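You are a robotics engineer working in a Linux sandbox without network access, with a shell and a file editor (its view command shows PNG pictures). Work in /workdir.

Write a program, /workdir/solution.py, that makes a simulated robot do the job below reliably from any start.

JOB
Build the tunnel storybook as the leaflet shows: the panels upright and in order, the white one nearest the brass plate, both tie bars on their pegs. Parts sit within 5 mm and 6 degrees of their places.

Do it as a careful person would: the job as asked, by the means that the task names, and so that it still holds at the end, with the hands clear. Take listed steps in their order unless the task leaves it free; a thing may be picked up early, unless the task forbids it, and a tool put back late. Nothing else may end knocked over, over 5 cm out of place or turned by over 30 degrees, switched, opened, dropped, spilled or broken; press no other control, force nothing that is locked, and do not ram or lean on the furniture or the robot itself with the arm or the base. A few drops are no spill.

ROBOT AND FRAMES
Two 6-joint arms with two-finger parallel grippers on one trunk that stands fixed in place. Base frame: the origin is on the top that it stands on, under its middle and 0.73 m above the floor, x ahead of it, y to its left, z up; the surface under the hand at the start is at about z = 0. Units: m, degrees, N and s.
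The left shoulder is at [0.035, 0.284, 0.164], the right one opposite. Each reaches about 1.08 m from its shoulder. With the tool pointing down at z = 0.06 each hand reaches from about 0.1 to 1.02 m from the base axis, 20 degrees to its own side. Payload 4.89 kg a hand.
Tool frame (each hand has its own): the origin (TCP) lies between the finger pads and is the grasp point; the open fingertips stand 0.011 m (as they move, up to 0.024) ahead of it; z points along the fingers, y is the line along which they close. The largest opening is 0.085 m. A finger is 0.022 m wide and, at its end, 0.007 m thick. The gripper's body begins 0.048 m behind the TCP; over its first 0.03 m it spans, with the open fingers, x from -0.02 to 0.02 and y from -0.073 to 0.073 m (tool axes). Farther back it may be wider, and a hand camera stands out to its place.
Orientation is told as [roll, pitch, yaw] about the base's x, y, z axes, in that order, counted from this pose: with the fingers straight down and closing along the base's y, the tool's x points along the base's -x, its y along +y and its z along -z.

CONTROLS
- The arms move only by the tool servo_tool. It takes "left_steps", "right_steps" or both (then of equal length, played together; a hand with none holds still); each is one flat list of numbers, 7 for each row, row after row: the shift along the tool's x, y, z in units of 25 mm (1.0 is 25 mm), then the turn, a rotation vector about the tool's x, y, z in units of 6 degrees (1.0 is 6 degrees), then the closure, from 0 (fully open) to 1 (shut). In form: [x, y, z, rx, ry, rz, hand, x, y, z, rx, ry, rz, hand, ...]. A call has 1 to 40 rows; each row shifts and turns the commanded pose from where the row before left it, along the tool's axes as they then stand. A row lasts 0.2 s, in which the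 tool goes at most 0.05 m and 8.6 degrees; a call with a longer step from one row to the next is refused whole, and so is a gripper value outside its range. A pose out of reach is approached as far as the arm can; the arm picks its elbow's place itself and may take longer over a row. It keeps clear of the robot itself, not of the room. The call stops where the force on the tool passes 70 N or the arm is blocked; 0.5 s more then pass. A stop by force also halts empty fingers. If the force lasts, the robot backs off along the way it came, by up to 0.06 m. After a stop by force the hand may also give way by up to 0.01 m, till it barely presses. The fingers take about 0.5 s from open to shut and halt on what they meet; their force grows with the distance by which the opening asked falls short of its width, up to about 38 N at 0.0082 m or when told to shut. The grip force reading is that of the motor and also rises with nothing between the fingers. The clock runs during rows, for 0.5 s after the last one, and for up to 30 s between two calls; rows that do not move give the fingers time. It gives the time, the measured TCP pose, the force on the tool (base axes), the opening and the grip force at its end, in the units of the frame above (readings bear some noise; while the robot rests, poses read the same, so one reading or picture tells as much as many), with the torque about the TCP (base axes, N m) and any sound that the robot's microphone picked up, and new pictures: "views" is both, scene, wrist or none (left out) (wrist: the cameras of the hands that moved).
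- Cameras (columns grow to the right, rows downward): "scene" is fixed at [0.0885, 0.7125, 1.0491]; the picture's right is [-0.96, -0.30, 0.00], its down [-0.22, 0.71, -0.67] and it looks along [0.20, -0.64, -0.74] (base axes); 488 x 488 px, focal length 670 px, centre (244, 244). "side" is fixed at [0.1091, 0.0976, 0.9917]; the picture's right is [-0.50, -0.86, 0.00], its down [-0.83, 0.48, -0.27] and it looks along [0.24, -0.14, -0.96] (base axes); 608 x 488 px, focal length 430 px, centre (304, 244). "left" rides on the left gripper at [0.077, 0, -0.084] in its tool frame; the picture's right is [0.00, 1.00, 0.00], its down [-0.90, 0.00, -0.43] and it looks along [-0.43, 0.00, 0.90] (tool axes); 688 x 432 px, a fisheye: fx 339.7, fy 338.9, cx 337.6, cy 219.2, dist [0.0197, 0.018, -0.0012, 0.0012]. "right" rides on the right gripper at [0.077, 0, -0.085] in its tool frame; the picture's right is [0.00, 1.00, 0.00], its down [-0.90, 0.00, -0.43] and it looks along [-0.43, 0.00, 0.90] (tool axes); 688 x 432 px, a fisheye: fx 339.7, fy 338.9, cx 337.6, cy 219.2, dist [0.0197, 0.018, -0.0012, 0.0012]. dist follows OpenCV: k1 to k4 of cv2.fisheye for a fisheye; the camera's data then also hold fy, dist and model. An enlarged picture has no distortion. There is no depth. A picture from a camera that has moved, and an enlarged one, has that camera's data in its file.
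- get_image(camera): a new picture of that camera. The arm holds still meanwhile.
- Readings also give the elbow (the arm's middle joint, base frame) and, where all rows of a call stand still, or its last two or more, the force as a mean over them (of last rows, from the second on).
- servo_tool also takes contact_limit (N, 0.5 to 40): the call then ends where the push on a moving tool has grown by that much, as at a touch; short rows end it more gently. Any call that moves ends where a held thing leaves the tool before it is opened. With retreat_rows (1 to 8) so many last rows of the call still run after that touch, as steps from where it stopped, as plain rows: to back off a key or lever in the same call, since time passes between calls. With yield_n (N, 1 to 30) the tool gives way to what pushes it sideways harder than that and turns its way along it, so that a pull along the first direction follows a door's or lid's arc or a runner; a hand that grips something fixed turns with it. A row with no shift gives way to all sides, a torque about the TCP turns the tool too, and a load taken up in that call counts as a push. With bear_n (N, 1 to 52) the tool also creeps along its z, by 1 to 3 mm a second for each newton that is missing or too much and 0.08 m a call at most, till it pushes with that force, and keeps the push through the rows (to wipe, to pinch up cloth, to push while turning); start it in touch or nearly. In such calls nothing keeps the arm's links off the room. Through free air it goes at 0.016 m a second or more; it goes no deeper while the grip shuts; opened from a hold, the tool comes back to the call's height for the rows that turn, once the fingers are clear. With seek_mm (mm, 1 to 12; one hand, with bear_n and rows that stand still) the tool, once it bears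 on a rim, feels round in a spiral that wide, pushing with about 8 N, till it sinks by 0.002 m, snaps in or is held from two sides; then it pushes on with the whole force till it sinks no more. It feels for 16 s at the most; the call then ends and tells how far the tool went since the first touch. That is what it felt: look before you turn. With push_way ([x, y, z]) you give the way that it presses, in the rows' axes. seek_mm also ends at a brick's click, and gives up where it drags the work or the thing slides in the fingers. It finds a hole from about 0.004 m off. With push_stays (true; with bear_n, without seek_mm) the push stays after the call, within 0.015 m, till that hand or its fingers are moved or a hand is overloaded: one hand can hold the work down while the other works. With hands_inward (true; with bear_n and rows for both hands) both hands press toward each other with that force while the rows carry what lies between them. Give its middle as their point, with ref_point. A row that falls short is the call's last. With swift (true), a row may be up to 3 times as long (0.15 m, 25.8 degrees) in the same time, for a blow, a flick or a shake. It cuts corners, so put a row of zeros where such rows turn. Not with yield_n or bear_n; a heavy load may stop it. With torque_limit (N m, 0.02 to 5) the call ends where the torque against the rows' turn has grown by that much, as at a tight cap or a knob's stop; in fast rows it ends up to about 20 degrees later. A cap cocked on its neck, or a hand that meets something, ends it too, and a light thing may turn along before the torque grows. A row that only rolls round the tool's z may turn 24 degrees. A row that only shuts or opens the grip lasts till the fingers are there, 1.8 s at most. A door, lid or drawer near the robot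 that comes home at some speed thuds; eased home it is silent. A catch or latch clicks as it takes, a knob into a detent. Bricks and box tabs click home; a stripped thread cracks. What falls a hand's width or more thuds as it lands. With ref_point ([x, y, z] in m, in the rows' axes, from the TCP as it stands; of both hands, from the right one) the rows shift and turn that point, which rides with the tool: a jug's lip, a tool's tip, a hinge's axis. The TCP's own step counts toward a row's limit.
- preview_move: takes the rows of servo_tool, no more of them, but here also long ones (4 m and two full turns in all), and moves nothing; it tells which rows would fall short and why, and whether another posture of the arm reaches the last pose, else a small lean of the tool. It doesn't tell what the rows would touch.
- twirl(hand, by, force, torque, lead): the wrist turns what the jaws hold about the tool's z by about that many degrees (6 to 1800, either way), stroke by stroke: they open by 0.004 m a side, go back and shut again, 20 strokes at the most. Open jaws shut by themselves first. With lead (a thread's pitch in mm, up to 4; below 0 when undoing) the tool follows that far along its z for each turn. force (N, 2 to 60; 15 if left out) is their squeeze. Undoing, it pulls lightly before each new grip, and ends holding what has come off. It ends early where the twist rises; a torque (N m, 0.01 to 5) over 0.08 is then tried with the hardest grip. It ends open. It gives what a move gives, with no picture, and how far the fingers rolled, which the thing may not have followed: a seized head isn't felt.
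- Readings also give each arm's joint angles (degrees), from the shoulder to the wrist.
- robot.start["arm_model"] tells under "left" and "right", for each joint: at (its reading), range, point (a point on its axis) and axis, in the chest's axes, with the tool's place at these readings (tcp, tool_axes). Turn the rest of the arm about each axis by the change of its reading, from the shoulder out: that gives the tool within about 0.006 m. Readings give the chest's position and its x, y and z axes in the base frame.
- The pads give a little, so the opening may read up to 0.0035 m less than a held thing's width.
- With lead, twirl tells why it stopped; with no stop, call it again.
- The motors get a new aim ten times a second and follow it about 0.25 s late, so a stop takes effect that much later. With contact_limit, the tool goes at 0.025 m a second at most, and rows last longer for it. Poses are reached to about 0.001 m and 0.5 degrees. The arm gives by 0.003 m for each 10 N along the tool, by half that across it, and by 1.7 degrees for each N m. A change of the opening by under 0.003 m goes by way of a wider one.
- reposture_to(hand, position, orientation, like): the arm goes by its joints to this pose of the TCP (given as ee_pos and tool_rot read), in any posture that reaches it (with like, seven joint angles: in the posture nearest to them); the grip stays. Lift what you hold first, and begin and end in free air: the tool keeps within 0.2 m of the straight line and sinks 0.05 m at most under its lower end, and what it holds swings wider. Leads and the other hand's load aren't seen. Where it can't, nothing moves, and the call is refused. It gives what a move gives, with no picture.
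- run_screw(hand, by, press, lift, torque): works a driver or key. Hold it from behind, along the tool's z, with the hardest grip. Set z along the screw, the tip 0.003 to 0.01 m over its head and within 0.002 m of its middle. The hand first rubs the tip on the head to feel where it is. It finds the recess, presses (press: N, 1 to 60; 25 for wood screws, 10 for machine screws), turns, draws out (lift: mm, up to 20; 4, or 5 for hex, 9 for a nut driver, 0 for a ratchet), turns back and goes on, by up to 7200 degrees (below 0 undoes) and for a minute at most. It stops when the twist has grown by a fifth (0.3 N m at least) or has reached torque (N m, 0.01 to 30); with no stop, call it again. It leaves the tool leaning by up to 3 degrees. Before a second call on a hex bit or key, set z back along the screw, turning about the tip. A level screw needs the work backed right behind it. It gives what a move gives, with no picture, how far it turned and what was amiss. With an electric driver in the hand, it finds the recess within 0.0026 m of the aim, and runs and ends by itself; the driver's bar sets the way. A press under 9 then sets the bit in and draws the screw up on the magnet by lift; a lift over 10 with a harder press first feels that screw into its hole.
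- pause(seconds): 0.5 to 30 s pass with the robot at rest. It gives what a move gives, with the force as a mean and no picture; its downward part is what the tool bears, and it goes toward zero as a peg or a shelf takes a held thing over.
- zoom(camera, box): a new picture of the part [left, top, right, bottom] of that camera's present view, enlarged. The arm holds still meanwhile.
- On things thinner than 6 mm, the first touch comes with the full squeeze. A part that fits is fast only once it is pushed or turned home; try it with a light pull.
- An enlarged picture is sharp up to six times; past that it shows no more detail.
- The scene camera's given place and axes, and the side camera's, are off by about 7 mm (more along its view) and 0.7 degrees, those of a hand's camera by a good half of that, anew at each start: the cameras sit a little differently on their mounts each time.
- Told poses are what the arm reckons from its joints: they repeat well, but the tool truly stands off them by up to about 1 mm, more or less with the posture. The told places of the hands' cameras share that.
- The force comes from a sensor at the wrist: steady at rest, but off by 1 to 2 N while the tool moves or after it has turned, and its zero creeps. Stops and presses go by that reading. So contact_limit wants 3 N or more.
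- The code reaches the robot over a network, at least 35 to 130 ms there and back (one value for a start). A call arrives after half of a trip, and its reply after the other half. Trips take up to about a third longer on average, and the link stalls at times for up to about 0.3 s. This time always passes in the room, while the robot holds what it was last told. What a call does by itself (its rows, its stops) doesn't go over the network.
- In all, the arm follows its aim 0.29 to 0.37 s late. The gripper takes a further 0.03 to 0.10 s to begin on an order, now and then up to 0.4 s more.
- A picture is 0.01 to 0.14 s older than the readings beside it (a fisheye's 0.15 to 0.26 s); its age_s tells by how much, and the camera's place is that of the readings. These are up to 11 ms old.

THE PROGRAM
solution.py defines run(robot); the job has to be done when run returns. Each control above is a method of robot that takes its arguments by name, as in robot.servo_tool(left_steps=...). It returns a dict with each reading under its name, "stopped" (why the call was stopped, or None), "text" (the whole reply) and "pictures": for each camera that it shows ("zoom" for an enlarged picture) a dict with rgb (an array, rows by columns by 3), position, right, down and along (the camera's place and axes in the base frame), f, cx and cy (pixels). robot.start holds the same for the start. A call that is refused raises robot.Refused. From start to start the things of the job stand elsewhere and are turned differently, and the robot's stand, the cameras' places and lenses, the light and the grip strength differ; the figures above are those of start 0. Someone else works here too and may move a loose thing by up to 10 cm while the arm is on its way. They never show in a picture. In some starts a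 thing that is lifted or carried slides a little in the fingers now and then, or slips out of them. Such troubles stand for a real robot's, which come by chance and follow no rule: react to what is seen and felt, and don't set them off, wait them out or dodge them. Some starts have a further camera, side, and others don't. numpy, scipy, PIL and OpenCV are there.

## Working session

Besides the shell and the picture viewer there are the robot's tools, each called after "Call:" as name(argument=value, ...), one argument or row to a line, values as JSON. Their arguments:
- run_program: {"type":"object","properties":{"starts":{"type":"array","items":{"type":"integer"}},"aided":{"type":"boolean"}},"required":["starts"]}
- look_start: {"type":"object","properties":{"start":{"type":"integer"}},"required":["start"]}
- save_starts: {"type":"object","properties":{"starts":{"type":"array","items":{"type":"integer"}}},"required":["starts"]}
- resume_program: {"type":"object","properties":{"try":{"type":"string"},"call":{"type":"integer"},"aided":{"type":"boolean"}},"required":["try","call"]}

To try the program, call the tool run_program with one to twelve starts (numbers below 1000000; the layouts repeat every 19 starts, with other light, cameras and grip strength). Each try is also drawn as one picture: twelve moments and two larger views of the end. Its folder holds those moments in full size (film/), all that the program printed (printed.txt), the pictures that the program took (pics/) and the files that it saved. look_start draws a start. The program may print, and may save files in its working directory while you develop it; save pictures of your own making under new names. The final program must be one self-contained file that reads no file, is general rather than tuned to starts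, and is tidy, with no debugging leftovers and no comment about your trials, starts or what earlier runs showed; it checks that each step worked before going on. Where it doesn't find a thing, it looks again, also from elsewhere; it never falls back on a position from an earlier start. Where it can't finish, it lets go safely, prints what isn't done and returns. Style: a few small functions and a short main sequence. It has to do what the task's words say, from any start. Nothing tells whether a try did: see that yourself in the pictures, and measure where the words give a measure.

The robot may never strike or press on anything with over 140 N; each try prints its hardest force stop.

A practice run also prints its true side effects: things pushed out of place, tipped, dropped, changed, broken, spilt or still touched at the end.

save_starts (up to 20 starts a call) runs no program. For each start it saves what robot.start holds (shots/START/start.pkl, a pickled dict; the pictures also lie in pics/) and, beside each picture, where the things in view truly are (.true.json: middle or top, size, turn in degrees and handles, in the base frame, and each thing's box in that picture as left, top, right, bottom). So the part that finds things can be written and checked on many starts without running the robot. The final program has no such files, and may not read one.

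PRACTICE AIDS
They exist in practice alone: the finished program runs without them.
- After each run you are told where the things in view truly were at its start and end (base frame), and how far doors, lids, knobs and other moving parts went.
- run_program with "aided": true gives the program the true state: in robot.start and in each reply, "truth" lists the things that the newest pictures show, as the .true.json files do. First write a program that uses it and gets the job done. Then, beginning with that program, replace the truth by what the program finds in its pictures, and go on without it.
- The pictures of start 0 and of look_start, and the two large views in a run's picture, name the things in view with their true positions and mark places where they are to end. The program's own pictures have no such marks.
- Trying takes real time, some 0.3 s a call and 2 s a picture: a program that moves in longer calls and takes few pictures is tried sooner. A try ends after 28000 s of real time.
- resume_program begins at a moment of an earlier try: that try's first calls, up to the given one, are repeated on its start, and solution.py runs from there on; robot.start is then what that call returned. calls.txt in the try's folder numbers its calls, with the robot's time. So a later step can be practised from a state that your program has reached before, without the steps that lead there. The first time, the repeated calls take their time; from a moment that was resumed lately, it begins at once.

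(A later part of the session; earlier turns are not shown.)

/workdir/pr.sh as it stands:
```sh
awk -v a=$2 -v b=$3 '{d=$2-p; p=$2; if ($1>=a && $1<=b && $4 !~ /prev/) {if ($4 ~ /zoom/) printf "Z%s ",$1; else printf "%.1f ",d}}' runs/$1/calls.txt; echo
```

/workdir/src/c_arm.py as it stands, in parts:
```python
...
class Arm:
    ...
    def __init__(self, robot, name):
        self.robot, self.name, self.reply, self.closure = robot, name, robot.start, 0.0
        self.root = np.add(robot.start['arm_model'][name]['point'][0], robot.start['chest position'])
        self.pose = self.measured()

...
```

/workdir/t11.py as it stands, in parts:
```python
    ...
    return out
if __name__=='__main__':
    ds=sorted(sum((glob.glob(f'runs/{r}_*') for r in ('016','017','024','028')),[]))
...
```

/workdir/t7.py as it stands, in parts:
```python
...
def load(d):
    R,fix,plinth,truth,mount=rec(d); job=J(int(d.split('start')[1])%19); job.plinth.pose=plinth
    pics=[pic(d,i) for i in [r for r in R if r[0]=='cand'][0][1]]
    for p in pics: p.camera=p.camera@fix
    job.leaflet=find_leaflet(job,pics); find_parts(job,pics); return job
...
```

Call:
run_program(
  starts=[85,86,87,88,89,90,91,92,93,94,95,96],
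)

```text
start 85: the program ran to its end; ended at 607 s after 306 calls; force stops 0; side effects: none; picture: runs/051_start85/film.png
truly, at the start (base frame, m): black pleated side middle [0.412, 0.134, 0.069], turned 168.0 degrees; black pleated side middle [0.359, -0.31, 0.069], turned 172.0 degrees; white painted panel middle [0.266, -0.297, 0.051], turned -98.0 degrees; green painted panel middle [0.231, 0.173, 0.051], turned -102.0 degrees; yellow painted panel middle [0.177, -0.283, 0.051], turned -98.0 degrees; teal painted panel middle [0.363, 0.144, 0.051], turned -102.0 degrees; pink painted panel middle [0.31, -0.303, 0.051], turned -98.0 degrees; blue painted panel middle [0.275, 0.163, 0.051], turned -102.0 degrees; red painted panel middle [0.221, -0.29, 0.051], turned -98.0 degrees; orange painted panel middle [0.319, 0.154, 0.051], turned -102.0 degrees; dark tie bar middle [0.147, -0.146, 0.005], turned 5.0 degrees; dark tie bar middle [0.479, -0.09, 0.005], turned 70.0 degrees; storybook leaflet middle [0.624, -0.062, 0.133], turned -90.0 degrees; brown front cover middle [0.49, 0.443, 0.014], turned -90.0 degrees; orange page flap middle [0.405, 0.42, 0.012], turned to -0.0 degrees (shut 180.0, open 0.0); dark wooden plinth middle [0.34, -0.062, 0.019], turned -90.0 degrees
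truly, at the end (base frame, m): black pleated side middle [0.34, -0.004, 0.076], turned -90.0 degrees; black pleated side middle [0.34, -0.121, 0.076], turned 90.0 degrees; white painted panel middle [0.282, -0.062, 0.078], turned -90.0 degrees; green painted panel middle [0.298, -0.062, 0.078], turned -90.0 degrees; yellow painted panel middle [0.315, -0.062, 0.078], turned -90.0 degrees; teal painted panel middle [0.332, -0.063, 0.078], turned -90.0 degrees; pink painted panel middle [0.349, -0.063, 0.078], turned -90.0 degrees; blue painted panel middle [0.366, -0.062, 0.078], turned -90.0 degrees; red painted panel middle [0.383, -0.062, 0.078], turned -90.0 degrees; orange painted panel middle [0.4, -0.062, 0.078], turned -90.0 degrees; dark tie bar middle [0.275, -0.062, 0.131], turned 90.0 degrees; dark tie bar middle [0.404, -0.062, 0.131], turned 90.0 degrees; dark wooden plinth middle [0.341, -0.062, 0.019], turned -90.0 degrees; slotted rack middle [0.323, 0.153, 0.01], turned -102.0 degrees; slotted rack middle [0.271, -0.297, 0.01], turned -98.0 degrees; storybook leaflet middle [0.624, -0.062, 0.133], turned -90.0 degrees
truly, parts that move: orange page flap turns from 180 (shut) to 0 (open) degrees: -0 at the start, -0 to -0 on the way, -0 at the end; purple page flap turns from 180 (shut) to 0 (open) degrees: -0 at the start, -0 to -0 on the way, -0 at the end
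pink panel: stopped in row 9 (left hand): the held thing left the tool; the commanded pose is now the measured one
front tie bar: stopped in row 7 (left hand): the held thing left the tool; the commanded pose is now the measured one
The storybook is built.

start 86: the program ran to its end; ended at 561 s after 265 calls; force stops 0; side effects: none; picture: runs/051_start86/film.png
truly, at the start (base frame, m): black pleated side middle [0.523, 0.126, 0.069], turned 175.0 degrees; black pleated side middle [0.451, -0.355, 0.069], turned 164.0 degrees; white painted panel middle [0.36, -0.329, 0.051], turned -106.0 degrees; green painted panel middle [0.339, 0.142, 0.051], turned -95.0 degrees; yellow painted panel middle [0.273, -0.305, 0.051], turned -106.0 degrees; teal painted panel middle [0.474, 0.131, 0.051], turned -95.0 degrees; pink painted panel middle [0.403, -0.341, 0.051], turned -106.0 degrees; blue painted panel middle [0.384, 0.138, 0.051], turned -95.0 degrees; red painted panel middle [0.316, -0.317, 0.051], turned -106.0 degrees; orange painted panel middle [0.429, 0.135, 0.051], turned -95.0 degrees; dark tie bar middle [0.201, 0.093, 0.005], turned 103.0 degrees; dark tie bar middle [0.547, -0.188, 0.005], turned -91.0 degrees; storybook leaflet middle [0.674, -0.112, 0.133], turned -90.0 degrees; slotted rack middle [0.437, 0.134, 0.01], turned -95.0 degrees; dark wooden plinth middle [0.39, -0.112, 0.019], turned -90.0 degrees; orange page flap middle [0.455, 0.37, 0.012], turned to -0.0 degrees (shut 180.0, open 0.0)
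truly, at the end (base frame, m): black pleated side middle [0.39, -0.054, 0.076], turned -90.0 degrees; black pleated side middle [0.391, -0.172, 0.076], turned 90.0 degrees; white painted panel middle [0.332, -0.113, 0.078], turned -90.0 degrees; green painted panel middle [0.349, -0.113, 0.078], turned -90.0 degrees; yellow painted panel middle [0.366, -0.113, 0.078], turned -90.0 degrees; teal painted panel middle [0.383, -0.113, 0.078], turned -90.0 degrees; pink painted panel middle [0.4, -0.113, 0.078], turned -90.0 degrees; blue painted panel middle [0.416, -0.113, 0.078], turned -90.0 degrees; red painted panel middle [0.433, -0.113, 0.078], turned -90.0 degrees; orange painted panel middle [0.45, -0.113, 0.078], turned -90.0 degrees; dark tie bar middle [0.455, -0.114, 0.131], turned 90.0 degrees; dark tie bar middle [0.325, -0.114, 0.131], turned -90.0 degrees; dark wooden plinth middle [0.391, -0.113, 0.019], turned -90.0 degrees; slotted rack middle [0.371, -0.332, 0.01], turned -105.0 degrees; slotted rack middle [0.439, 0.134, 0.01], turned -95.0 degrees; storybook leaflet middle [0.674, -0.112, 0.133], turned -90.0 degrees
truly, parts that move: orange page flap turns from 180 (shut) to 0 (open) degrees: -0 at the start, -0 to -0 on the way, -0 at the end; purple page flap turns from 180 (shut) to 0 (open) degrees: -0 at the start, -0 to -0 on the way, -0 at the end
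right side: stopped in row 8 (left hand): the held thing left the tool; the commanded pose is now the measured one
orange panel: stopped in row 8 (left hand): the held thing left the tool; the commanded pose is now the measured one
The storybook is built.

start 87: the program ran to its end; ended at 251 s after 121 calls; force stops 1, the hardest at 84 N; side effects: none; picture: runs/051_start87/film.png
truly, at the start (base frame, m): black pleated side middle [0.509, 0.082, 0.069], turned 171.0 degrees; black pleated side middle [0.484, -0.33, 0.069], turned -169.0 degrees; white painted panel middle [0.391, -0.347, 0.051], turned -79.0 degrees; green painted panel middle [0.326, 0.11, 0.051], turned -99.0 degrees; yellow painted panel middle [0.303, -0.364, 0.051], turned -79.0 degrees; teal painted panel middle [0.46, 0.089, 0.051], turned -99.0 degrees; pink painted panel middle [0.435, -0.339, 0.051], turned -79.0 degrees; blue painted panel middle [0.371, 0.103, 0.051], turned -99.0 degrees; red painted panel middle [0.347, -0.356, 0.051], turned -79.0 degrees; orange painted panel middle [0.415, 0.096, 0.051], turned -99.0 degrees; dark tie bar middle [0.197, -0.175, 0.005], turned 168.0 degrees; dark tie bar middle [0.513, -0.157, 0.005], turned -93.0 degrees; storybook leaflet middle [0.662, -0.157, 0.133], turned -91.0 degrees; slotted rack middle [0.423, 0.095, 0.01], turned -99.0 degrees; slotted rack middle [0.399, -0.346, 0.01], turned -79.0 degrees; dark wooden plinth middle [0.39, -0.112, 0.019], turned -90.0 degrees
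truly, at the end (base frame, m): black pleated side middle [0.39, -0.054, 0.076], turned -90.0 degrees; black pleated side middle [0.273, -0.14, 0.028], turned 0.0 degrees; white painted panel middle [0.391, -0.347, 0.051], turned -79.0 degrees; green painted panel middle [0.326, 0.11, 0.051], turned -99.0 degrees; yellow painted panel middle [0.303, -0.364, 0.051], turned -79.0 degrees; teal painted panel middle [0.46, 0.089, 0.051], turned -99.0 degrees; pink painted panel middle [0.436, -0.339, 0.051], turned -79.0 degrees; blue painted panel middle [0.371, 0.103, 0.051], turned -99.0 degrees; red painted panel middle [0.347, -0.356, 0.051], turned -79.0 degrees; orange painted panel middle [0.415, 0.096, 0.051], turned -99.0 degrees; dark tie bar middle [0.197, -0.175, 0.005], turned 168.0 degrees; dark tie bar middle [0.2, 0.0, 0.005], turned -105.0 degrees; brown front cover middle [0.54, 0.392, 0.014], turned -90.0 degrees; orange page flap middle [0.455, 0.37, 0.012], turned to -0.0 degrees (shut 180.0, open 0.0); slotted rack middle [0.423, 0.095, 0.01], turned -99.0 degrees
truly, parts that move: orange page flap turns from 180 (shut) to 0 (open) degrees: -0 at the start, -0 to -0 on the way, -0 at the end; purple page flap turns from 180 (shut) to 0 (open) degrees: -0 at the start, -0 to -0 on the way, -0 at the end
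right side: stopped in row 16 (left hand): the held thing left the tool; the commanded pose is now the measured one
Stopped: stopped in row 3 (left hand): the held thing left the tool; the commanded pose is now the measured one
Not in place: right side, orange panel, red panel, blue panel, pink panel, teal panel, yellow panel, green panel, white panel, back tie bar, front tie bar

start 88: the program ran to its end; ended at 538 s after 264 calls; force stops 0; side effects: none; picture: runs/051_start88/film.png
truly, at the start (base frame, m): black pleated side middle [0.385, 0.191, 0.069], turned 176.0 degrees; black pleated side middle [0.448, -0.27, 0.069], turned -153.0 degrees; white painted panel middle [0.364, -0.314, 0.051], turned -63.0 degrees; green painted panel middle [0.201, 0.205, 0.051], turned -94.0 degrees; yellow painted panel middle [0.284, -0.355, 0.051], turned -63.0 degrees; teal painted panel middle [0.336, 0.194, 0.051], turned -94.0 degrees; pink painted panel middle [0.404, -0.293, 0.051], turned -63.0 degrees; blue painted panel middle [0.246, 0.201, 0.051], turned -94.0 degrees; red painted panel middle [0.324, -0.334, 0.051], turned -63.0 degrees; orange painted panel middle [0.291, 0.198, 0.051], turned -94.0 degrees; dark tie bar middle [0.172, -0.094, 0.005], turned -98.0 degrees; dark tie bar middle [0.483, -0.068, 0.005], turned -76.0 degrees; storybook leaflet middle [0.624, -0.062, 0.133], turned -90.0 degrees; dark wooden plinth middle [0.34, -0.062, 0.019], turned -90.0 degrees; brown front cover middle [0.49, 0.442, 0.014], turned -90.0 degrees; orange page flap middle [0.405, 0.42, 0.012], turned to -0.0 degrees (shut 180.0, open 0.0)
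truly, at the end (base frame, m): black pleated side middle [0.341, -0.004, 0.076], turned -90.0 degrees; black pleated side middle [0.341, -0.12, 0.076], turned 90.0 degrees; white painted panel middle [0.281, -0.063, 0.078], turned -90.0 degrees; green painted panel middle [0.299, -0.062, 0.078], turned -90.0 degrees; yellow painted panel middle [0.316, -0.062, 0.078], turned -90.0 degrees; teal painted panel middle [0.333, -0.062, 0.078], turned -90.0 degrees; pink painted panel middle [0.35, -0.062, 0.078], turned -90.0 degrees; blue painted panel middle [0.367, -0.063, 0.078], turned -90.0 degrees; red painted panel middle [0.384, -0.062, 0.078], turned -90.0 degrees; orange painted panel middle [0.401, -0.062, 0.078], turned -90.0 degrees; dark tie bar middle [0.275, -0.062, 0.131], turned -90.0 degrees; dark tie bar middle [0.405, -0.062, 0.131], turned -90.0 degrees; dark wooden plinth middle [0.341, -0.062, 0.019], turned -90.0 degrees; slotted rack middle [0.373, -0.309, 0.01], turned -62.0 degrees; storybook leaflet middle [0.624, -0.062, 0.133], turned -90.0 degrees; slotted rack middle [0.298, 0.197, 0.01], turned -94.0 degrees
truly, parts that move: orange page flap turns from 180 (shut) to 0 (open) degrees: -0 at the start, -0 to -0 on the way, -0 at the end; purple page flap turns from 180 (shut) to 0 (open) degrees: -0 at the start, -0 to -0 on the way, -0 at the end
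The storybook is built.

start 89: the program ran to its end; ended at 563 s after 264 calls; force stops 0; side effects: none; picture: runs/051_start89/film.png
truly, at the start (base frame, m): black pleated side middle [0.395, 0.168, 0.069], turned -161.0 degrees; black pleated side middle [0.513, -0.323, 0.069], turned 178.0 degrees; white painted panel middle [0.418, -0.32, 0.051], turned -92.0 degrees; green painted panel middle [0.221, 0.107, 0.051], turned -71.0 degrees; yellow painted panel middle [0.328, -0.317, 0.051], turned -92.0 degrees; teal painted panel middle [0.348, 0.152, 0.051], turned -71.0 degrees; pink painted panel middle [0.463, -0.322, 0.051], turned -92.0 degrees; blue painted panel middle [0.263, 0.122, 0.051], turned -71.0 degrees; red painted panel middle [0.373, -0.319, 0.051], turned -92.0 degrees; orange painted panel middle [0.306, 0.137, 0.051], turned -71.0 degrees; dark tie bar middle [0.137, -0.147, 0.005], turned -113.0 degrees; dark tie bar middle [0.533, -0.093, 0.005], turned -95.0 degrees; storybook leaflet middle [0.669, -0.139, 0.133], turned -88.0 degrees; slotted rack middle [0.426, -0.32, 0.01], turned -92.0 degrees; orange page flap middle [0.455, 0.37, 0.012], turned to -0.0 degrees (shut 180.0, open 0.0); brown front cover middle [0.54, 0.393, 0.014], turned -90.0 degrees
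truly, at the end (base frame, m): black pleated side middle [0.391, -0.054, 0.076], turned -90.0 degrees; black pleated side middle [0.391, -0.17, 0.076], turned 90.0 degrees; white painted panel middle [0.331, -0.112, 0.078], turned -90.0 degrees; green painted panel middle [0.349, -0.112, 0.078], turned -90.0 degrees; yellow painted panel middle [0.366, -0.112, 0.078], turned -90.0 degrees; teal painted panel middle [0.383, -0.112, 0.078], turned -90.0 degrees; pink painted panel middle [0.399, -0.112, 0.078], turned -90.0 degrees; blue painted panel middle [0.417, -0.112, 0.078], turned -90.0 degrees; red painted panel middle [0.434, -0.112, 0.078], turned -90.0 degrees; orange painted panel middle [0.45, -0.112, 0.078], turned -90.0 degrees; dark tie bar middle [0.455, -0.112, 0.131], turned -90.0 degrees; dark tie bar middle [0.325, -0.112, 0.131], turned -90.0 degrees; dark wooden plinth middle [0.391, -0.112, 0.019], turned -90.0 degrees; slotted rack middle [0.427, -0.32, 0.01], turned -92.0 degrees; storybook leaflet middle [0.669, -0.139, 0.133], turned -88.0 degrees; slotted rack middle [0.315, 0.14, 0.01], turned -71.0 degrees
truly, parts that move: orange page flap turns from 180 (shut) to 0 (open) degrees: -0 at the start, -0 to -0 on the way, -0 at the end; purple page flap turns from 180 (shut) to 0 (open) degrees: -0 at the start, -0 to -0 on the way, -0 at the end
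The storybook is built.

start 90: the program ran to its end; ended at 553 s after 264 calls; force stops 0; side effects: none; picture: runs/051_start90/film.png
truly, at the start (base frame, m): black pleated side middle [0.467, 0.091, 0.069], turned 170.0 degrees; black pleated side middle [0.488, -0.335, 0.069], turned -170.0 degrees; white painted panel middle [0.395, -0.351, 0.051], turned -80.0 degrees; green painted panel middle [0.285, 0.124, 0.051], turned -100.0 degrees; yellow painted panel middle [0.306, -0.366, 0.051], turned -80.0 degrees; teal painted panel middle [0.418, 0.1, 0.051], turned -100.0 degrees; pink painted panel middle [0.439, -0.343, 0.051], turned -80.0 degrees; blue painted panel middle [0.329, 0.116, 0.051], turned -100.0 degrees; red painted panel middle [0.35, -0.359, 0.051], turned -80.0 degrees; orange painted panel middle [0.373, 0.108, 0.051], turned -100.0 degrees; dark tie bar middle [0.228, -0.022, 0.005], turned -87.0 degrees; dark tie bar middle [0.522, -0.129, 0.005], turned -87.0 degrees; storybook leaflet middle [0.654, -0.121, 0.133], turned -89.0 degrees; brown front cover middle [0.54, 0.392, 0.014], turned -90.0 degrees; slotted rack middle [0.403, -0.35, 0.01], turned -80.0 degrees; dark wooden plinth middle [0.39, -0.112, 0.019], turned -90.0 degrees
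truly, at the end (base frame, m): black pleated side middle [0.391, -0.171, 0.076], turned 90.0 degrees; black pleated side middle [0.39, -0.054, 0.076], turned -90.0 degrees; white painted panel middle [0.331, -0.113, 0.078], turned -90.0 degrees; green painted panel middle [0.349, -0.113, 0.078], turned -90.0 degrees; yellow painted panel middle [0.366, -0.113, 0.078], turned -90.0 degrees; teal painted panel middle [0.383, -0.113, 0.078], turned -90.0 degrees; pink painted panel middle [0.399, -0.113, 0.078], turned -90.0 degrees; blue painted panel middle [0.416, -0.113, 0.078], turned -90.0 degrees; red painted panel middle [0.433, -0.113, 0.078], turned -90.0 degrees; orange painted panel middle [0.45, -0.113, 0.078], turned -90.0 degrees; dark tie bar middle [0.455, -0.113, 0.131], turned -90.0 degrees; dark tie bar middle [0.325, -0.112, 0.131], turned -90.0 degrees; dark wooden plinth middle [0.391, -0.112, 0.019], turned -90.0 degrees; slotted rack middle [0.378, 0.107, 0.01], turned -100.0 degrees; storybook leaflet middle [0.654, -0.121, 0.133], turned -89.0 degrees; slotted rack middle [0.404, -0.35, 0.01], turned -80.0 degrees
truly, parts that move: orange page flap turns from 180 (shut) to 0 (open) degrees: -0 at the start, -0 to -0 on the way, -0 at the end; purple page flap turns from 180 (shut) to 0 (open) degrees: -0 at the start, -0 to -0 on the way, -0 at the end
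The storybook is built.

start 91: the program ran to its end; ended at 645 s after 316 calls; force stops 0; side effects: none; picture: runs/051_start91/film.png
truly, at the start (base frame, m): black pleated side middle [0.457, 0.197, 0.069], turned -180.0 degrees; black pleated side middle [0.411, -0.296, 0.069], turned 174.0 degrees; white painted panel middle [0.317, -0.287, 0.051], turned -96.0 degrees; green painted panel middle [0.273, 0.196, 0.051], turned -90.0 degrees; yellow painted panel middle [0.227, -0.278, 0.051], turned -96.0 degrees; teal painted panel middle [0.408, 0.196, 0.051], turned -90.0 degrees; pink painted panel middle [0.362, -0.291, 0.051], turned -96.0 degrees; blue painted panel middle [0.318, 0.196, 0.051], turned -90.0 degrees; red painted panel middle [0.272, -0.283, 0.051], turned -96.0 degrees; orange painted panel middle [0.363, 0.196, 0.051], turned -90.0 degrees; dark tie bar middle [0.095, 0.051, 0.005], turned 71.0 degrees; dark tie bar middle [0.474, -0.087, 0.005], turned -96.0 degrees; storybook leaflet middle [0.607, -0.095, 0.133], turned -89.0 degrees; brown front cover middle [0.49, 0.442, 0.014], turned -90.0 degrees; dark wooden plinth middle [0.34, -0.062, 0.019], turned -90.0 degrees; orange page flap middle [0.405, 0.42, 0.012], turned to -0.0 degrees (shut 180.0, open 0.0)
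truly, at the end (base frame, m): black pleated side middle [0.341, -0.122, 0.076], turned 90.0 degrees; black pleated side middle [0.341, -0.004, 0.076], turned -90.0 degrees; white painted panel middle [0.282, -0.063, 0.078], turned -90.0 degrees; green painted panel middle [0.298, -0.063, 0.078], turned -90.0 degrees; yellow painted panel middle [0.315, -0.063, 0.078], turned -90.0 degrees; teal painted panel middle [0.333, -0.063, 0.078], turned -90.0 degrees; pink painted panel middle [0.35, -0.063, 0.078], turned -90.0 degrees; blue painted panel middle [0.366, -0.063, 0.078], turned -90.0 degrees; red painted panel middle [0.383, -0.063, 0.078], turned -90.0 degrees; orange painted panel middle [0.4, -0.063, 0.078], turned -90.0 degrees; dark tie bar middle [0.276, -0.064, 0.131], turned 90.0 degrees; dark tie bar middle [0.406, -0.064, 0.131], turned -90.0 degrees; dark wooden plinth middle [0.341, -0.063, 0.019], turned -90.0 degrees; slotted rack middle [0.333, -0.289, 0.01], turned -95.0 degrees; storybook leaflet middle [0.607, -0.095, 0.133], turned -89.0 degrees; slotted rack middle [0.384, 0.196, 0.01], turned -90.0 degrees
truly, parts that move: orange page flap turns from 180 (shut) to 0 (open) degrees: -0 at the start, -0 to -0 on the way, -0 at the end; purple page flap turns from 180 (shut) to 0 (open) degrees: -0 at the start, -0 to -0 on the way, -0 at the end
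teal panel: stopped in row 8 (left hand): the held thing left the tool; the commanded pose is now the measured one
green panel: stopped in row 8 (left hand): the held thing left the tool; the commanded pose is now the measured one
back tie bar: the fingers closed to 0 mm instead of 14
The storybook is built.

start 92: the program ran to its end; ended at 559 s after 264 calls; force stops 0; side effects: none; picture: runs/051_start92/film.png
truly, at the start (base frame, m): black pleated side middle [0.431, 0.191, 0.069], turned -164.0 degrees; black pleated side middle [0.433, -0.35, 0.069], turned 166.0 degrees; white painted panel middle [0.342, -0.326, 0.051], turned -104.0 degrees; green painted panel middle [0.253, 0.141, 0.051], turned -74.0 degrees; yellow painted panel middle [0.254, -0.304, 0.051], turned -104.0 degrees; teal painted panel middle [0.383, 0.178, 0.051], turned -74.0 degrees; pink painted panel middle [0.385, -0.337, 0.051], turned -104.0 degrees; blue painted panel middle [0.297, 0.154, 0.051], turned -74.0 degrees; red painted panel middle [0.298, -0.315, 0.051], turned -104.0 degrees; orange painted panel middle [0.34, 0.166, 0.051], turned -74.0 degrees; dark tie bar middle [0.191, -0.019, 0.005], turned -124.0 degrees; dark tie bar middle [0.145, -0.186, 0.005], turned 175.0 degrees; storybook leaflet middle [0.605, -0.14, 0.133], turned -93.0 degrees; brown front cover middle [0.49, 0.442, 0.014], turned -90.0 degrees; dark wooden plinth middle [0.34, -0.062, 0.019], turned -90.0 degrees; orange page flap middle [0.405, 0.42, 0.012], turned to -0.0 degrees (shut 180.0, open 0.0)
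truly, at the end (base frame, m): black pleated side middle [0.34, -0.121, 0.076], turned 90.0 degrees; black pleated side middle [0.34, -0.005, 0.076], turned -90.0 degrees; white painted panel middle [0.281, -0.063, 0.078], turned -90.0 degrees; green painted panel middle [0.298, -0.063, 0.078], turned -90.0 degrees; yellow painted panel middle [0.315, -0.063, 0.078], turned -90.0 degrees; teal painted panel middle [0.332, -0.063, 0.078], turned -90.0 degrees; pink painted panel middle [0.349, -0.063, 0.078], turned -90.0 degrees; blue painted panel middle [0.366, -0.063, 0.078], turned -90.0 degrees; red painted panel middle [0.383, -0.063, 0.078], turned -90.0 degrees; orange painted panel middle [0.4, -0.063, 0.078], turned -90.0 degrees; dark tie bar middle [0.404, -0.063, 0.131], turned -90.0 degrees; dark tie bar middle [0.275, -0.063, 0.131], turned 90.0 degrees; dark wooden plinth middle [0.341, -0.063, 0.019], turned -90.0 degrees; slotted rack middle [0.347, -0.328, 0.01], turned -105.0 degrees; storybook leaflet middle [0.605, -0.14, 0.133], turned -93.0 degrees; slotted rack middle [0.345, 0.167, 0.01], turned -74.0 degrees
truly, parts that move: orange page flap turns from 180 (shut) to 0 (open) degrees: -0 at the start, -0 to -0 on the way, -0 at the end; purple page flap turns from 180 (shut) to 0 (open) degrees: -0 at the start, -0 to -0 on the way, -0 at the end
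The storybook is built.

start 93: the program ran to its end; ended at 684 s after 399 calls; force stops 0; side effects: none; picture: runs/051_start93/film.png
truly, at the start (base frame, m): black pleated side middle [0.379, 0.166, 0.069], turned 165.0 degrees; black pleated side middle [0.394, -0.328, 0.069], turned 173.0 degrees; white painted panel middle [0.3, -0.317, 0.051], turned -97.0 degrees; green painted panel middle [0.201, 0.213, 0.051], turned -105.0 degrees; yellow painted panel middle [0.211, -0.305, 0.051], turned -97.0 degrees; teal painted panel middle [0.331, 0.178, 0.051], turned -105.0 degrees; pink painted panel middle [0.345, -0.322, 0.051], turned -97.0 degrees; blue painted panel middle [0.244, 0.201, 0.051], turned -105.0 degrees; red painted panel middle [0.256, -0.311, 0.051], turned -97.0 degrees; orange painted panel middle [0.288, 0.19, 0.051], turned -105.0 degrees; dark tie bar middle [0.135, 0.006, 0.005], turned -176.0 degrees; dark tie bar middle [0.479, 0.008, 0.005], turned -89.0 degrees; storybook leaflet middle [0.617, -0.018, 0.133], turned -89.0 degrees; brown front cover middle [0.49, 0.442, 0.014], turned -90.0 degrees; orange page flap middle [0.405, 0.42, 0.012], turned to -0.0 degrees (shut 180.0, open 0.0); dark wooden plinth middle [0.34, -0.062, 0.019], turned -90.0 degrees
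truly, at the end (base frame, m): black pleated side middle [0.341, -0.121, 0.076], turned 90.0 degrees; black pleated side middle [0.341, -0.005, 0.076], turned -90.0 degrees; white painted panel middle [0.281, -0.062, 0.078], turned -90.0 degrees; green painted panel middle [0.299, -0.063, 0.078], turned -90.0 degrees; yellow painted panel middle [0.316, -0.063, 0.078], turned -90.0 degrees; teal painted panel middle [0.333, -0.063, 0.078], turned -90.0 degrees; pink painted panel middle [0.35, -0.063, 0.078], turned -90.0 degrees; blue painted panel middle [0.366, -0.063, 0.078], turned -90.0 degrees; red painted panel middle [0.383, -0.063, 0.078], turned -90.0 degrees; orange painted panel middle [0.4, -0.063, 0.078], turned -90.0 degrees; dark tie bar middle [0.405, -0.063, 0.131], turned -90.0 degrees; dark tie bar middle [0.052, -0.021, 0.005], turned 176.0 degrees; dark wooden plinth middle [0.341, -0.063, 0.019], turned -90.0 degrees
truly, parts that move: orange page flap turns from 180 (shut) to 0 (open) degrees: -0 at the start, -0 to -0 on the way, -0 at the end; purple page flap turns from 180 (shut) to 0 (open) degrees: -0 at the start, -0 to -0 on the way, -0 at the end
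green panel: stopped in row 8 (left hand): the held thing left the tool; the commanded pose is now the measured one
back tie bar: the fingers closed to 0 mm instead of 14
Stopped: the front tie bar was not found
Not in place: front tie bar

start 94: the program ran to its end; ended at 561 s after 264 calls; force stops 0; side effects: none; picture: runs/051_start94/film.png
truly, at the start (base frame, m): black pleated side middle [0.401, 0.079, 0.069], turned -178.0 degrees; black pleated side middle [0.473, -0.36, 0.069], turned 171.0 degrees; white painted panel middle [0.379, -0.345, 0.051], turned -99.0 degrees; green painted panel middle [0.216, 0.074, 0.051], turned -88.0 degrees; yellow painted panel middle [0.29, -0.331, 0.051], turned -99.0 degrees; teal painted panel middle [0.351, 0.078, 0.051], turned -88.0 degrees; pink painted panel middle [0.424, -0.352, 0.051], turned -99.0 degrees; blue painted panel middle [0.261, 0.075, 0.051], turned -88.0 degrees; red painted panel middle [0.335, -0.338, 0.051], turned -99.0 degrees; orange painted panel middle [0.306, 0.076, 0.051], turned -88.0 degrees; dark tie bar middle [0.114, -0.102, 0.005], turned 61.0 degrees; dark tie bar middle [0.516, -0.12, 0.005], turned -89.0 degrees; storybook leaflet middle [0.657, -0.034, 0.133], turned -86.0 degrees; brown front cover middle [0.54, 0.392, 0.014], turned -90.0 degrees; orange page flap middle [0.455, 0.37, 0.012], turned to -0.0 degrees (shut 180.0, open 0.0); orange fold-up page middle [0.4, 0.392, 0.012], turned -90.0 degrees
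truly, at the end (base frame, m): black pleated side middle [0.39, -0.054, 0.076], turned -90.0 degrees; black pleated side middle [0.39, -0.171, 0.076], turned 90.0 degrees; white painted panel middle [0.331, -0.112, 0.078], turned -90.0 degrees; green painted panel middle [0.349, -0.113, 0.078], turned -90.0 degrees; yellow painted panel middle [0.366, -0.113, 0.078], turned -90.0 degrees; teal painted panel middle [0.383, -0.113, 0.078], turned -90.0 degrees; pink painted panel middle [0.399, -0.113, 0.078], turned -90.0 degrees; blue painted panel middle [0.416, -0.113, 0.078], turned -90.0 degrees; red painted panel middle [0.433, -0.112, 0.078], turned -90.0 degrees; orange painted panel middle [0.45, -0.112, 0.078], turned -90.0 degrees; dark tie bar middle [0.325, -0.112, 0.131], turned 90.0 degrees; dark tie bar middle [0.454, -0.112, 0.131], turned -90.0 degrees; dark wooden plinth middle [0.391, -0.112, 0.019], turned -90.0 degrees; slotted rack middle [0.314, 0.076, 0.01], turned -88.0 degrees; slotted rack middle [0.388, -0.346, 0.01], turned -99.0 degrees; storybook leaflet middle [0.657, -0.034, 0.133], turned -86.0 degrees
truly, parts that move: orange page flap turns from 180 (shut) to 0 (open) degrees: -0 at the start, -0 to -0 on the way, -0 at the end; purple page flap turns from 180 (shut) to 0 (open) degrees: -0 at the start, -0 to -0 on the way, -0 at the end
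The storybook is built.

start 95: the program ran to its end; ended at 548 s after 280 calls; force stops 0; side effects: none; picture: runs/051_start95/film.png
truly, at the start (base frame, m): black pleated side middle [0.457, 0.128, 0.069], turned 167.0 degrees; black pleated side middle [0.452, -0.294, 0.069], turned 176.0 degrees; white painted panel middle [0.357, -0.288, 0.051], turned -94.0 degrees; green painted panel middle [0.277, 0.169, 0.051], turned -103.0 degrees; yellow painted panel middle [0.268, -0.283, 0.051], turned -94.0 degrees; teal painted panel middle [0.409, 0.139, 0.051], turned -103.0 degrees; pink painted panel middle [0.402, -0.291, 0.051], turned -94.0 degrees; blue painted panel middle [0.321, 0.159, 0.051], turned -103.0 degrees; red painted panel middle [0.312, -0.286, 0.051], turned -94.0 degrees; orange painted panel middle [0.365, 0.149, 0.051], turned -103.0 degrees; dark tie bar middle [0.167, -0.347, 0.005], turned 80.0 degrees; dark tie bar middle [0.473, -0.094, 0.005], turned 80.0 degrees; storybook leaflet middle [0.624, -0.062, 0.133], turned -90.0 degrees; dark wooden plinth middle [0.34, -0.062, 0.019], turned -90.0 degrees; slotted rack middle [0.365, -0.289, 0.01], turned -94.0 degrees; brown front cover middle [0.49, 0.442, 0.014], turned -90.0 degrees
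truly, at the end (base frame, m): black pleated side middle [0.34, -0.122, 0.076], turned 90.0 degrees; black pleated side middle [0.34, -0.004, 0.076], turned -90.0 degrees; white painted panel middle [0.281, -0.063, 0.078], turned -90.0 degrees; green painted panel middle [0.298, -0.063, 0.078], turned -90.0 degrees; yellow painted panel middle [0.316, -0.063, 0.078], turned -90.0 degrees; teal painted panel middle [0.333, -0.063, 0.078], turned -90.0 degrees; pink painted panel middle [0.349, -0.063, 0.078], turned -90.0 degrees; blue painted panel middle [0.367, -0.063, 0.078], turned -90.0 degrees; red painted panel middle [0.383, -0.063, 0.078], turned -90.0 degrees; orange painted panel middle [0.4, -0.063, 0.078], turned -90.0 degrees; dark tie bar middle [0.404, -0.064, 0.131], turned 90.0 degrees; dark tie bar middle [0.275, -0.063, 0.131], turned 90.0 degrees; dark wooden plinth middle [0.341, -0.063, 0.019], turned -90.0 degrees; slotted rack middle [0.37, 0.148, 0.01], turned -103.0 degrees; slotted rack middle [0.363, -0.289, 0.01], turned -94.0 degrees; storybook leaflet middle [0.624, -0.062, 0.133], turned -90.0 degrees
truly, parts that move: orange page flap turns from 180 (shut) to 0 (open) degrees: -0 at the start, -0 to -0 on the way, -0 at the end; purple page flap turns from 180 (shut) to 0 (open) degrees: -0 at the start, -0 to -0 on the way, -0 at the end
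The storybook is built.

start 96: the program ran to its end; ended at 592 s after 296 calls; force stops 0; side effects: none; picture: runs/051_start96/film.png
truly, at the start (base frame, m): black pleated side middle [0.501, 0.162, 0.069], turned -175.0 degrees; black pleated side middle [0.457, -0.307, 0.069], turned -176.0 degrees; white painted panel middle [0.362, -0.314, 0.051], turned -86.0 degrees; green painted panel middle [0.317, 0.146, 0.051], turned -85.0 degrees; yellow painted panel middle [0.272, -0.321, 0.051], turned -86.0 degrees; teal painted panel middle [0.452, 0.158, 0.051], turned -85.0 degrees; pink painted panel middle [0.407, -0.311, 0.051], turned -86.0 degrees; blue painted panel middle [0.362, 0.15, 0.051], turned -85.0 degrees; red painted panel middle [0.317, -0.317, 0.051], turned -86.0 degrees; orange painted panel middle [0.407, 0.154, 0.051], turned -85.0 degrees; dark tie bar middle [0.18, -0.067, 0.005], turned 81.0 degrees; dark tie bar middle [0.528, -0.055, 0.005], turned -93.0 degrees; storybook leaflet middle [0.671, -0.031, 0.133], turned -89.0 degrees; dark wooden plinth middle [0.39, -0.062, 0.019], turned -90.0 degrees; brown front cover middle [0.54, 0.442, 0.014], turned -90.0 degrees; slotted rack middle [0.37, -0.313, 0.01], turned -86.0 degrees
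truly, at the end (base frame, m): black pleated side middle [0.391, -0.004, 0.076], turned -90.0 degrees; black pleated side middle [0.391, -0.121, 0.076], turned 90.0 degrees; white painted panel middle [0.331, -0.062, 0.078], turned -90.0 degrees; green painted panel middle [0.349, -0.063, 0.078], turned -90.0 degrees; yellow painted panel middle [0.366, -0.063, 0.078], turned -90.0 degrees; teal painted panel middle [0.383, -0.062, 0.078], turned -90.0 degrees; pink painted panel middle [0.4, -0.062, 0.078], turned -90.0 degrees; blue painted panel middle [0.416, -0.062, 0.078], turned -90.0 degrees; red painted panel middle [0.434, -0.063, 0.078], turned -90.0 degrees; orange painted panel middle [0.45, -0.063, 0.078], turned -90.0 degrees; dark tie bar middle [0.455, -0.062, 0.131], turned 90.0 degrees; dark tie bar middle [0.325, -0.062, 0.131], turned 90.0 degrees; dark wooden plinth middle [0.391, -0.062, 0.019], turned -90.0 degrees; slotted rack middle [0.37, -0.313, 0.01], turned -86.0 degrees; slotted rack middle [0.415, 0.155, 0.01], turned -85.0 degrees; storybook leaflet middle [0.671, -0.031, 0.133], turned -89.0 degrees
truly, parts that move: purple page flap turns from 180 (shut) to 0 (open) degrees: -0 at the start, -0 to -0 on the way, -0 at the end; orange page flap turns from 180 (shut) to 0 (open) degrees: -0 at the start, -0 to -0 on the way, -0 at the end
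front tie bar: the fingers closed to 0 mm instead of 14
The storybook is built.
```

View /workdir/runs/051_start87/film.png

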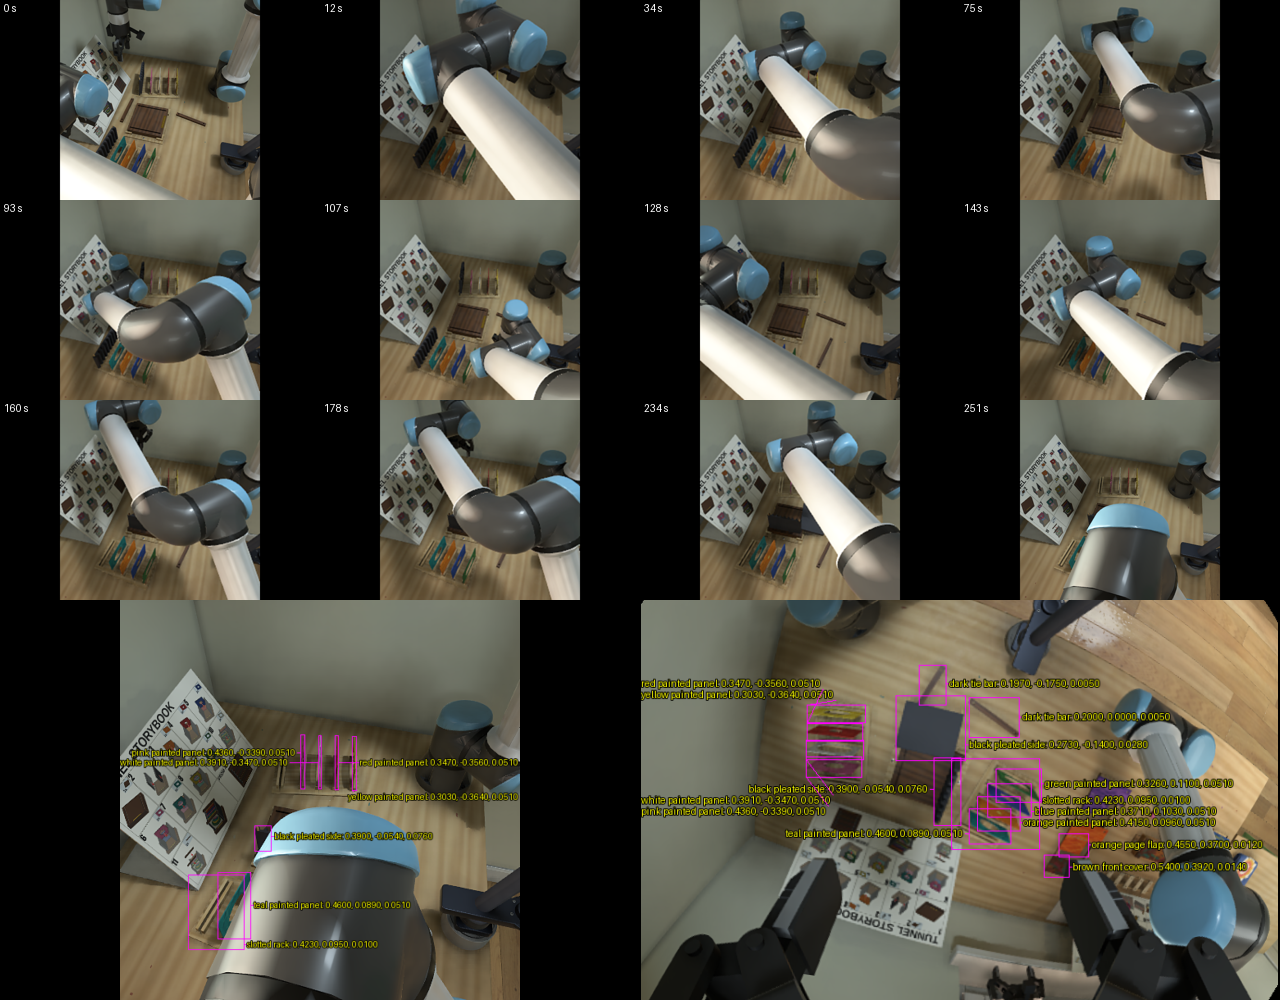

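```bash
cd /workdir
sh pr.sh 051_start87 70 121; echo; sh pr.sh 051_start93 270 399; ls runs/051_start93/pics | tail -50 | grep png | tr '\n' ' '; ls runs/051_start87/pics | tail -30 | grep png | tr '\n' ' '
```

```text
1.5 Z71 3.9 Z74 1.9 4.5 1.5 2.7 3.9 1.3 3.3 Z84 6.1 Z87 2.1 3.9 0.1 2.2 0.0 1.9 0.1 1.9 0.1 2.3 0.1 2.5 Z106 5.9 Z109 2.1 Z112 6.1 Z115 4.2 Z118 3.1 1.1 

2.3 0.1 3.1 Z275 1.5 8.7 4.2 1.5 2.9 3.4 1.3 Z284 1.7 4.1 1.5 1.6 1.7 Z291 3.7 Z294 1.5 Z298 2.0 3.3 0.1 2.0 0.1 1.8 0.1 1.9 0.0 2.3 0.0 3.1 Z317 5.8 Z320 5.4 Z329 1.5 Z341 1.7 Z344 6.0 Z347 1.8 4.3 0.0 2.1 0.0 1.8 0.1 1.8 0.1 2.3 0.0 3.5 Z366 6.1 Z369 5.5 Z378 1.5 Z390 1.4 Z393 1.9 Z398 2.5 
331_zoom.png 334_zoom.png 338_zoom.png 343_left.png 346_left.png 349_left.png 352_left.png 355_left.png 358_zoom.png 361_zoom.png 370_zoom.png 382_zoom.png 386_zoom.png 389_zoom.png 393_left.png 396_left.png 399_left.png 402_left.png 405_left.png 408_zoom.png 412_zoom.png 421_zoom.png 433_zoom.png 436_zoom.png 441_zoom.png 078_zoom.png 087_zoom.png 090_zoom.png 103_zoom.png 106_zoom.png 111_left.png 114_left.png 117_left.png 121_left.png 124_left.png 128_zoom.png 131_zoom.png 135_zoom.png 138_zoom.png 141_zoom.png 
```

```bash
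cd /workdir && python - <<'E'
import json,glob,cv2,numpy as np
def sheet(run,names,out):
    ims=[]
    for n in names:
        j=json.load(open(f'runs/{run}/pics/{n}.json')); print(n,np.round(j['position'],3),np.round(j['along'],2))
        im=cv2.imread(f'runs/{run}/pics/{n}.png'); s=min(400/im.shape[1],250/im.shape[0]); im=cv2.resize(im,None,fx=s,fy=s); c=np.zeros((250,400,3),np.uint8); c[:im.shape[0],:im.shape[1]]=im[:250,:400]; cv2.putText(c,n,(3,15),0,.5,(0,255,255)); ims.append(c)
    while len(ims)%3: ims.append(ims[0]*0)
    cv2.imwrite(out,np.vstack([np.hstack(ims[i:i+3]) for i in range(0,len(ims),3)]))
sheet('051_start87',['128_zoom','131_zoom','135_zoom','138_zoom','141_zoom','114_left'],'v87.png')
sheet('051_start93',['343_left','346_left','349_left','393_left','396_left','399_left'],'v93.png')
E
```

```text
128_zoom [ 0.245 -0.156  0.339] [ 0.3  0.3 -0.9]
131_zoom [ 0.326 -0.075  0.339] [-0.3 -0.3 -0.9]
135_zoom [ 0.312 -0.079  0.339] [-0.11 -0.41 -0.9 ]
138_zoom [ 0.283 -0.188  0.34 ] [ 0.11  0.41 -0.9 ]
141_zoom [0.751 0.196 0.341] [ 0.01  0.43 -0.9 ]
114_left [0.23  0.02  0.451] [ 0.35  0.   -0.94]
343_left [0.387 0.149 0.502] [ 0.18  0.   -0.98]
346_left [0.231 0.019 0.452] [ 0.35  0.   -0.94]
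349_left [ 0.311 -0.121  0.471] [-0.04  0.   -1.  ]
393_left [0.461 0.226 0.483] [-0.23 -0.43 -0.87]
396_left [0.306 0.096 0.445] [-0.08 -0.43 -0.9 ]
399_left [ 0.379 -0.045  0.436] [-0.42 -0.43 -0.8 ]
```

View /workdir/v87.png

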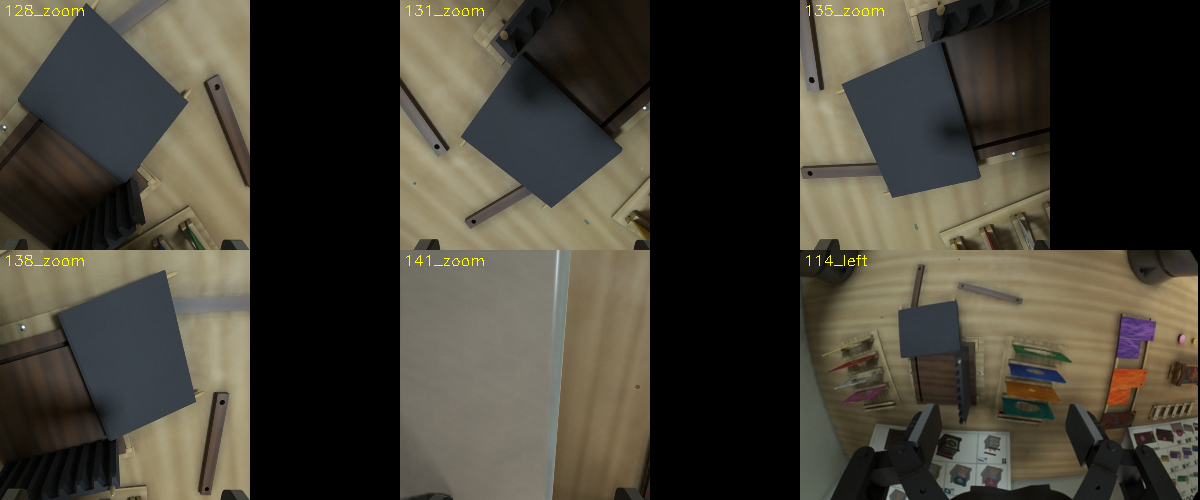

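View /workdir/v93.png

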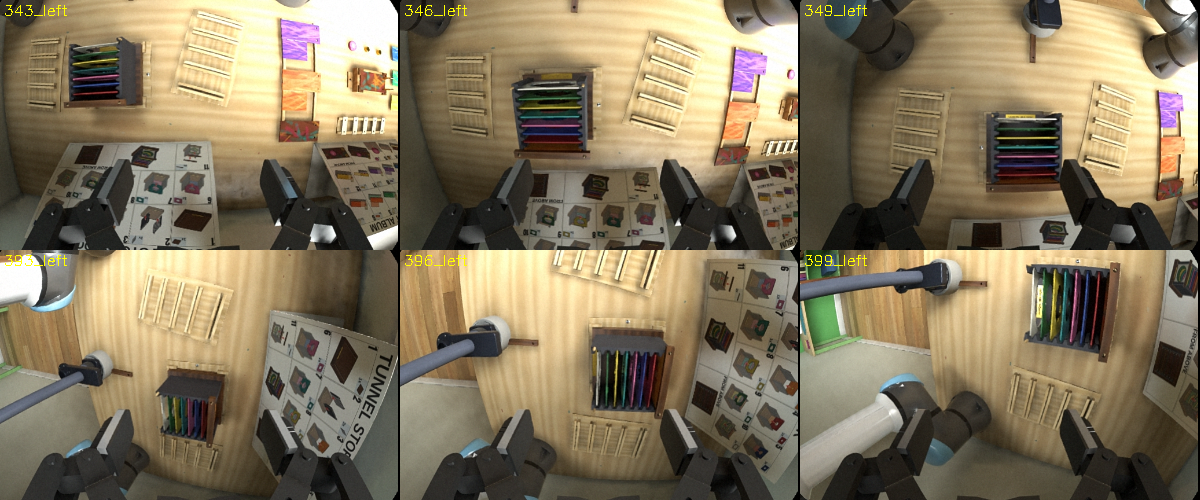

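```bash
cd /workdir && cat > sheet.py <<'E'
import json,glob,cv2,sys,numpy as np
def sheet(run,names,out,W=400,H=250,n=3):
    ims=[]
    for k in names:
        f=glob.glob(f'runs/{run}/pics/{k}*.png')[0]; j=json.load(open(f[:-3]+'json')); print(k,np.round(j['position'],3),np.round(j['along'],2))
        im=cv2.imread(f); s=min(W/im.shape[1],H/im.shape[0]); im=cv2.resize(im,None,fx=s,fy=s); c=np.zeros((H,W,3),np.uint8); c[:im.shape[0],:im.shape[1]]=im[:H,:W]; cv2.putText(c,k,(3,15),0,.5,(0,0,255)); ims.append(c)
    while len(ims)%n: ims.append(ims[0]*0)
    cv2.imwrite(out,np.vstack([np.hstack(ims[i:i+n]) for i in range(0,len(ims),n)]))
if __name__=='__main__': sheet(sys.argv[1],sys.argv[3:],sys.argv[2],300,200,4)
E
python sheet.py 051_start93 v93b.png 334 338 358 361 370 382 386 389 408 412 421 433
```

```text
334 [ 0.009 -0.02   0.27 ] [ 0.43 -0.02 -0.9 ]
338 [ 0.04  -0.022  0.28 ] [ 0.3  -0.02 -0.95]
358 [ 0.057 -0.024  0.27 ] [ 0.43 -0.02 -0.9 ]
361 [ 0.171 -0.03   0.269] [-0.43  0.02 -0.9 ]
370 [-0.003  0.009  0.28 ] [ 0.27 -0.12 -0.96]
382 [ 0.026 -0.003  0.288] [ 0.15 -0.07 -0.99]
386 [ 0.1   -0.025  0.27 ] [ 0.39 -0.19 -0.9 ]
389 [ 0.203 -0.076  0.27 ] [-0.38  0.19 -0.9 ]
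408 [ 0.046 -0.021  0.27 ] [ 0.43 -0.02 -0.9 ]
412 [ 0.16  -0.028  0.27 ] [-0.43  0.03 -0.9 ]
421 [-0.01   0.013  0.28 ] [ 0.27 -0.13 -0.95]
433 [0.018 0.    0.288] [ 0.15 -0.08 -0.99]
```

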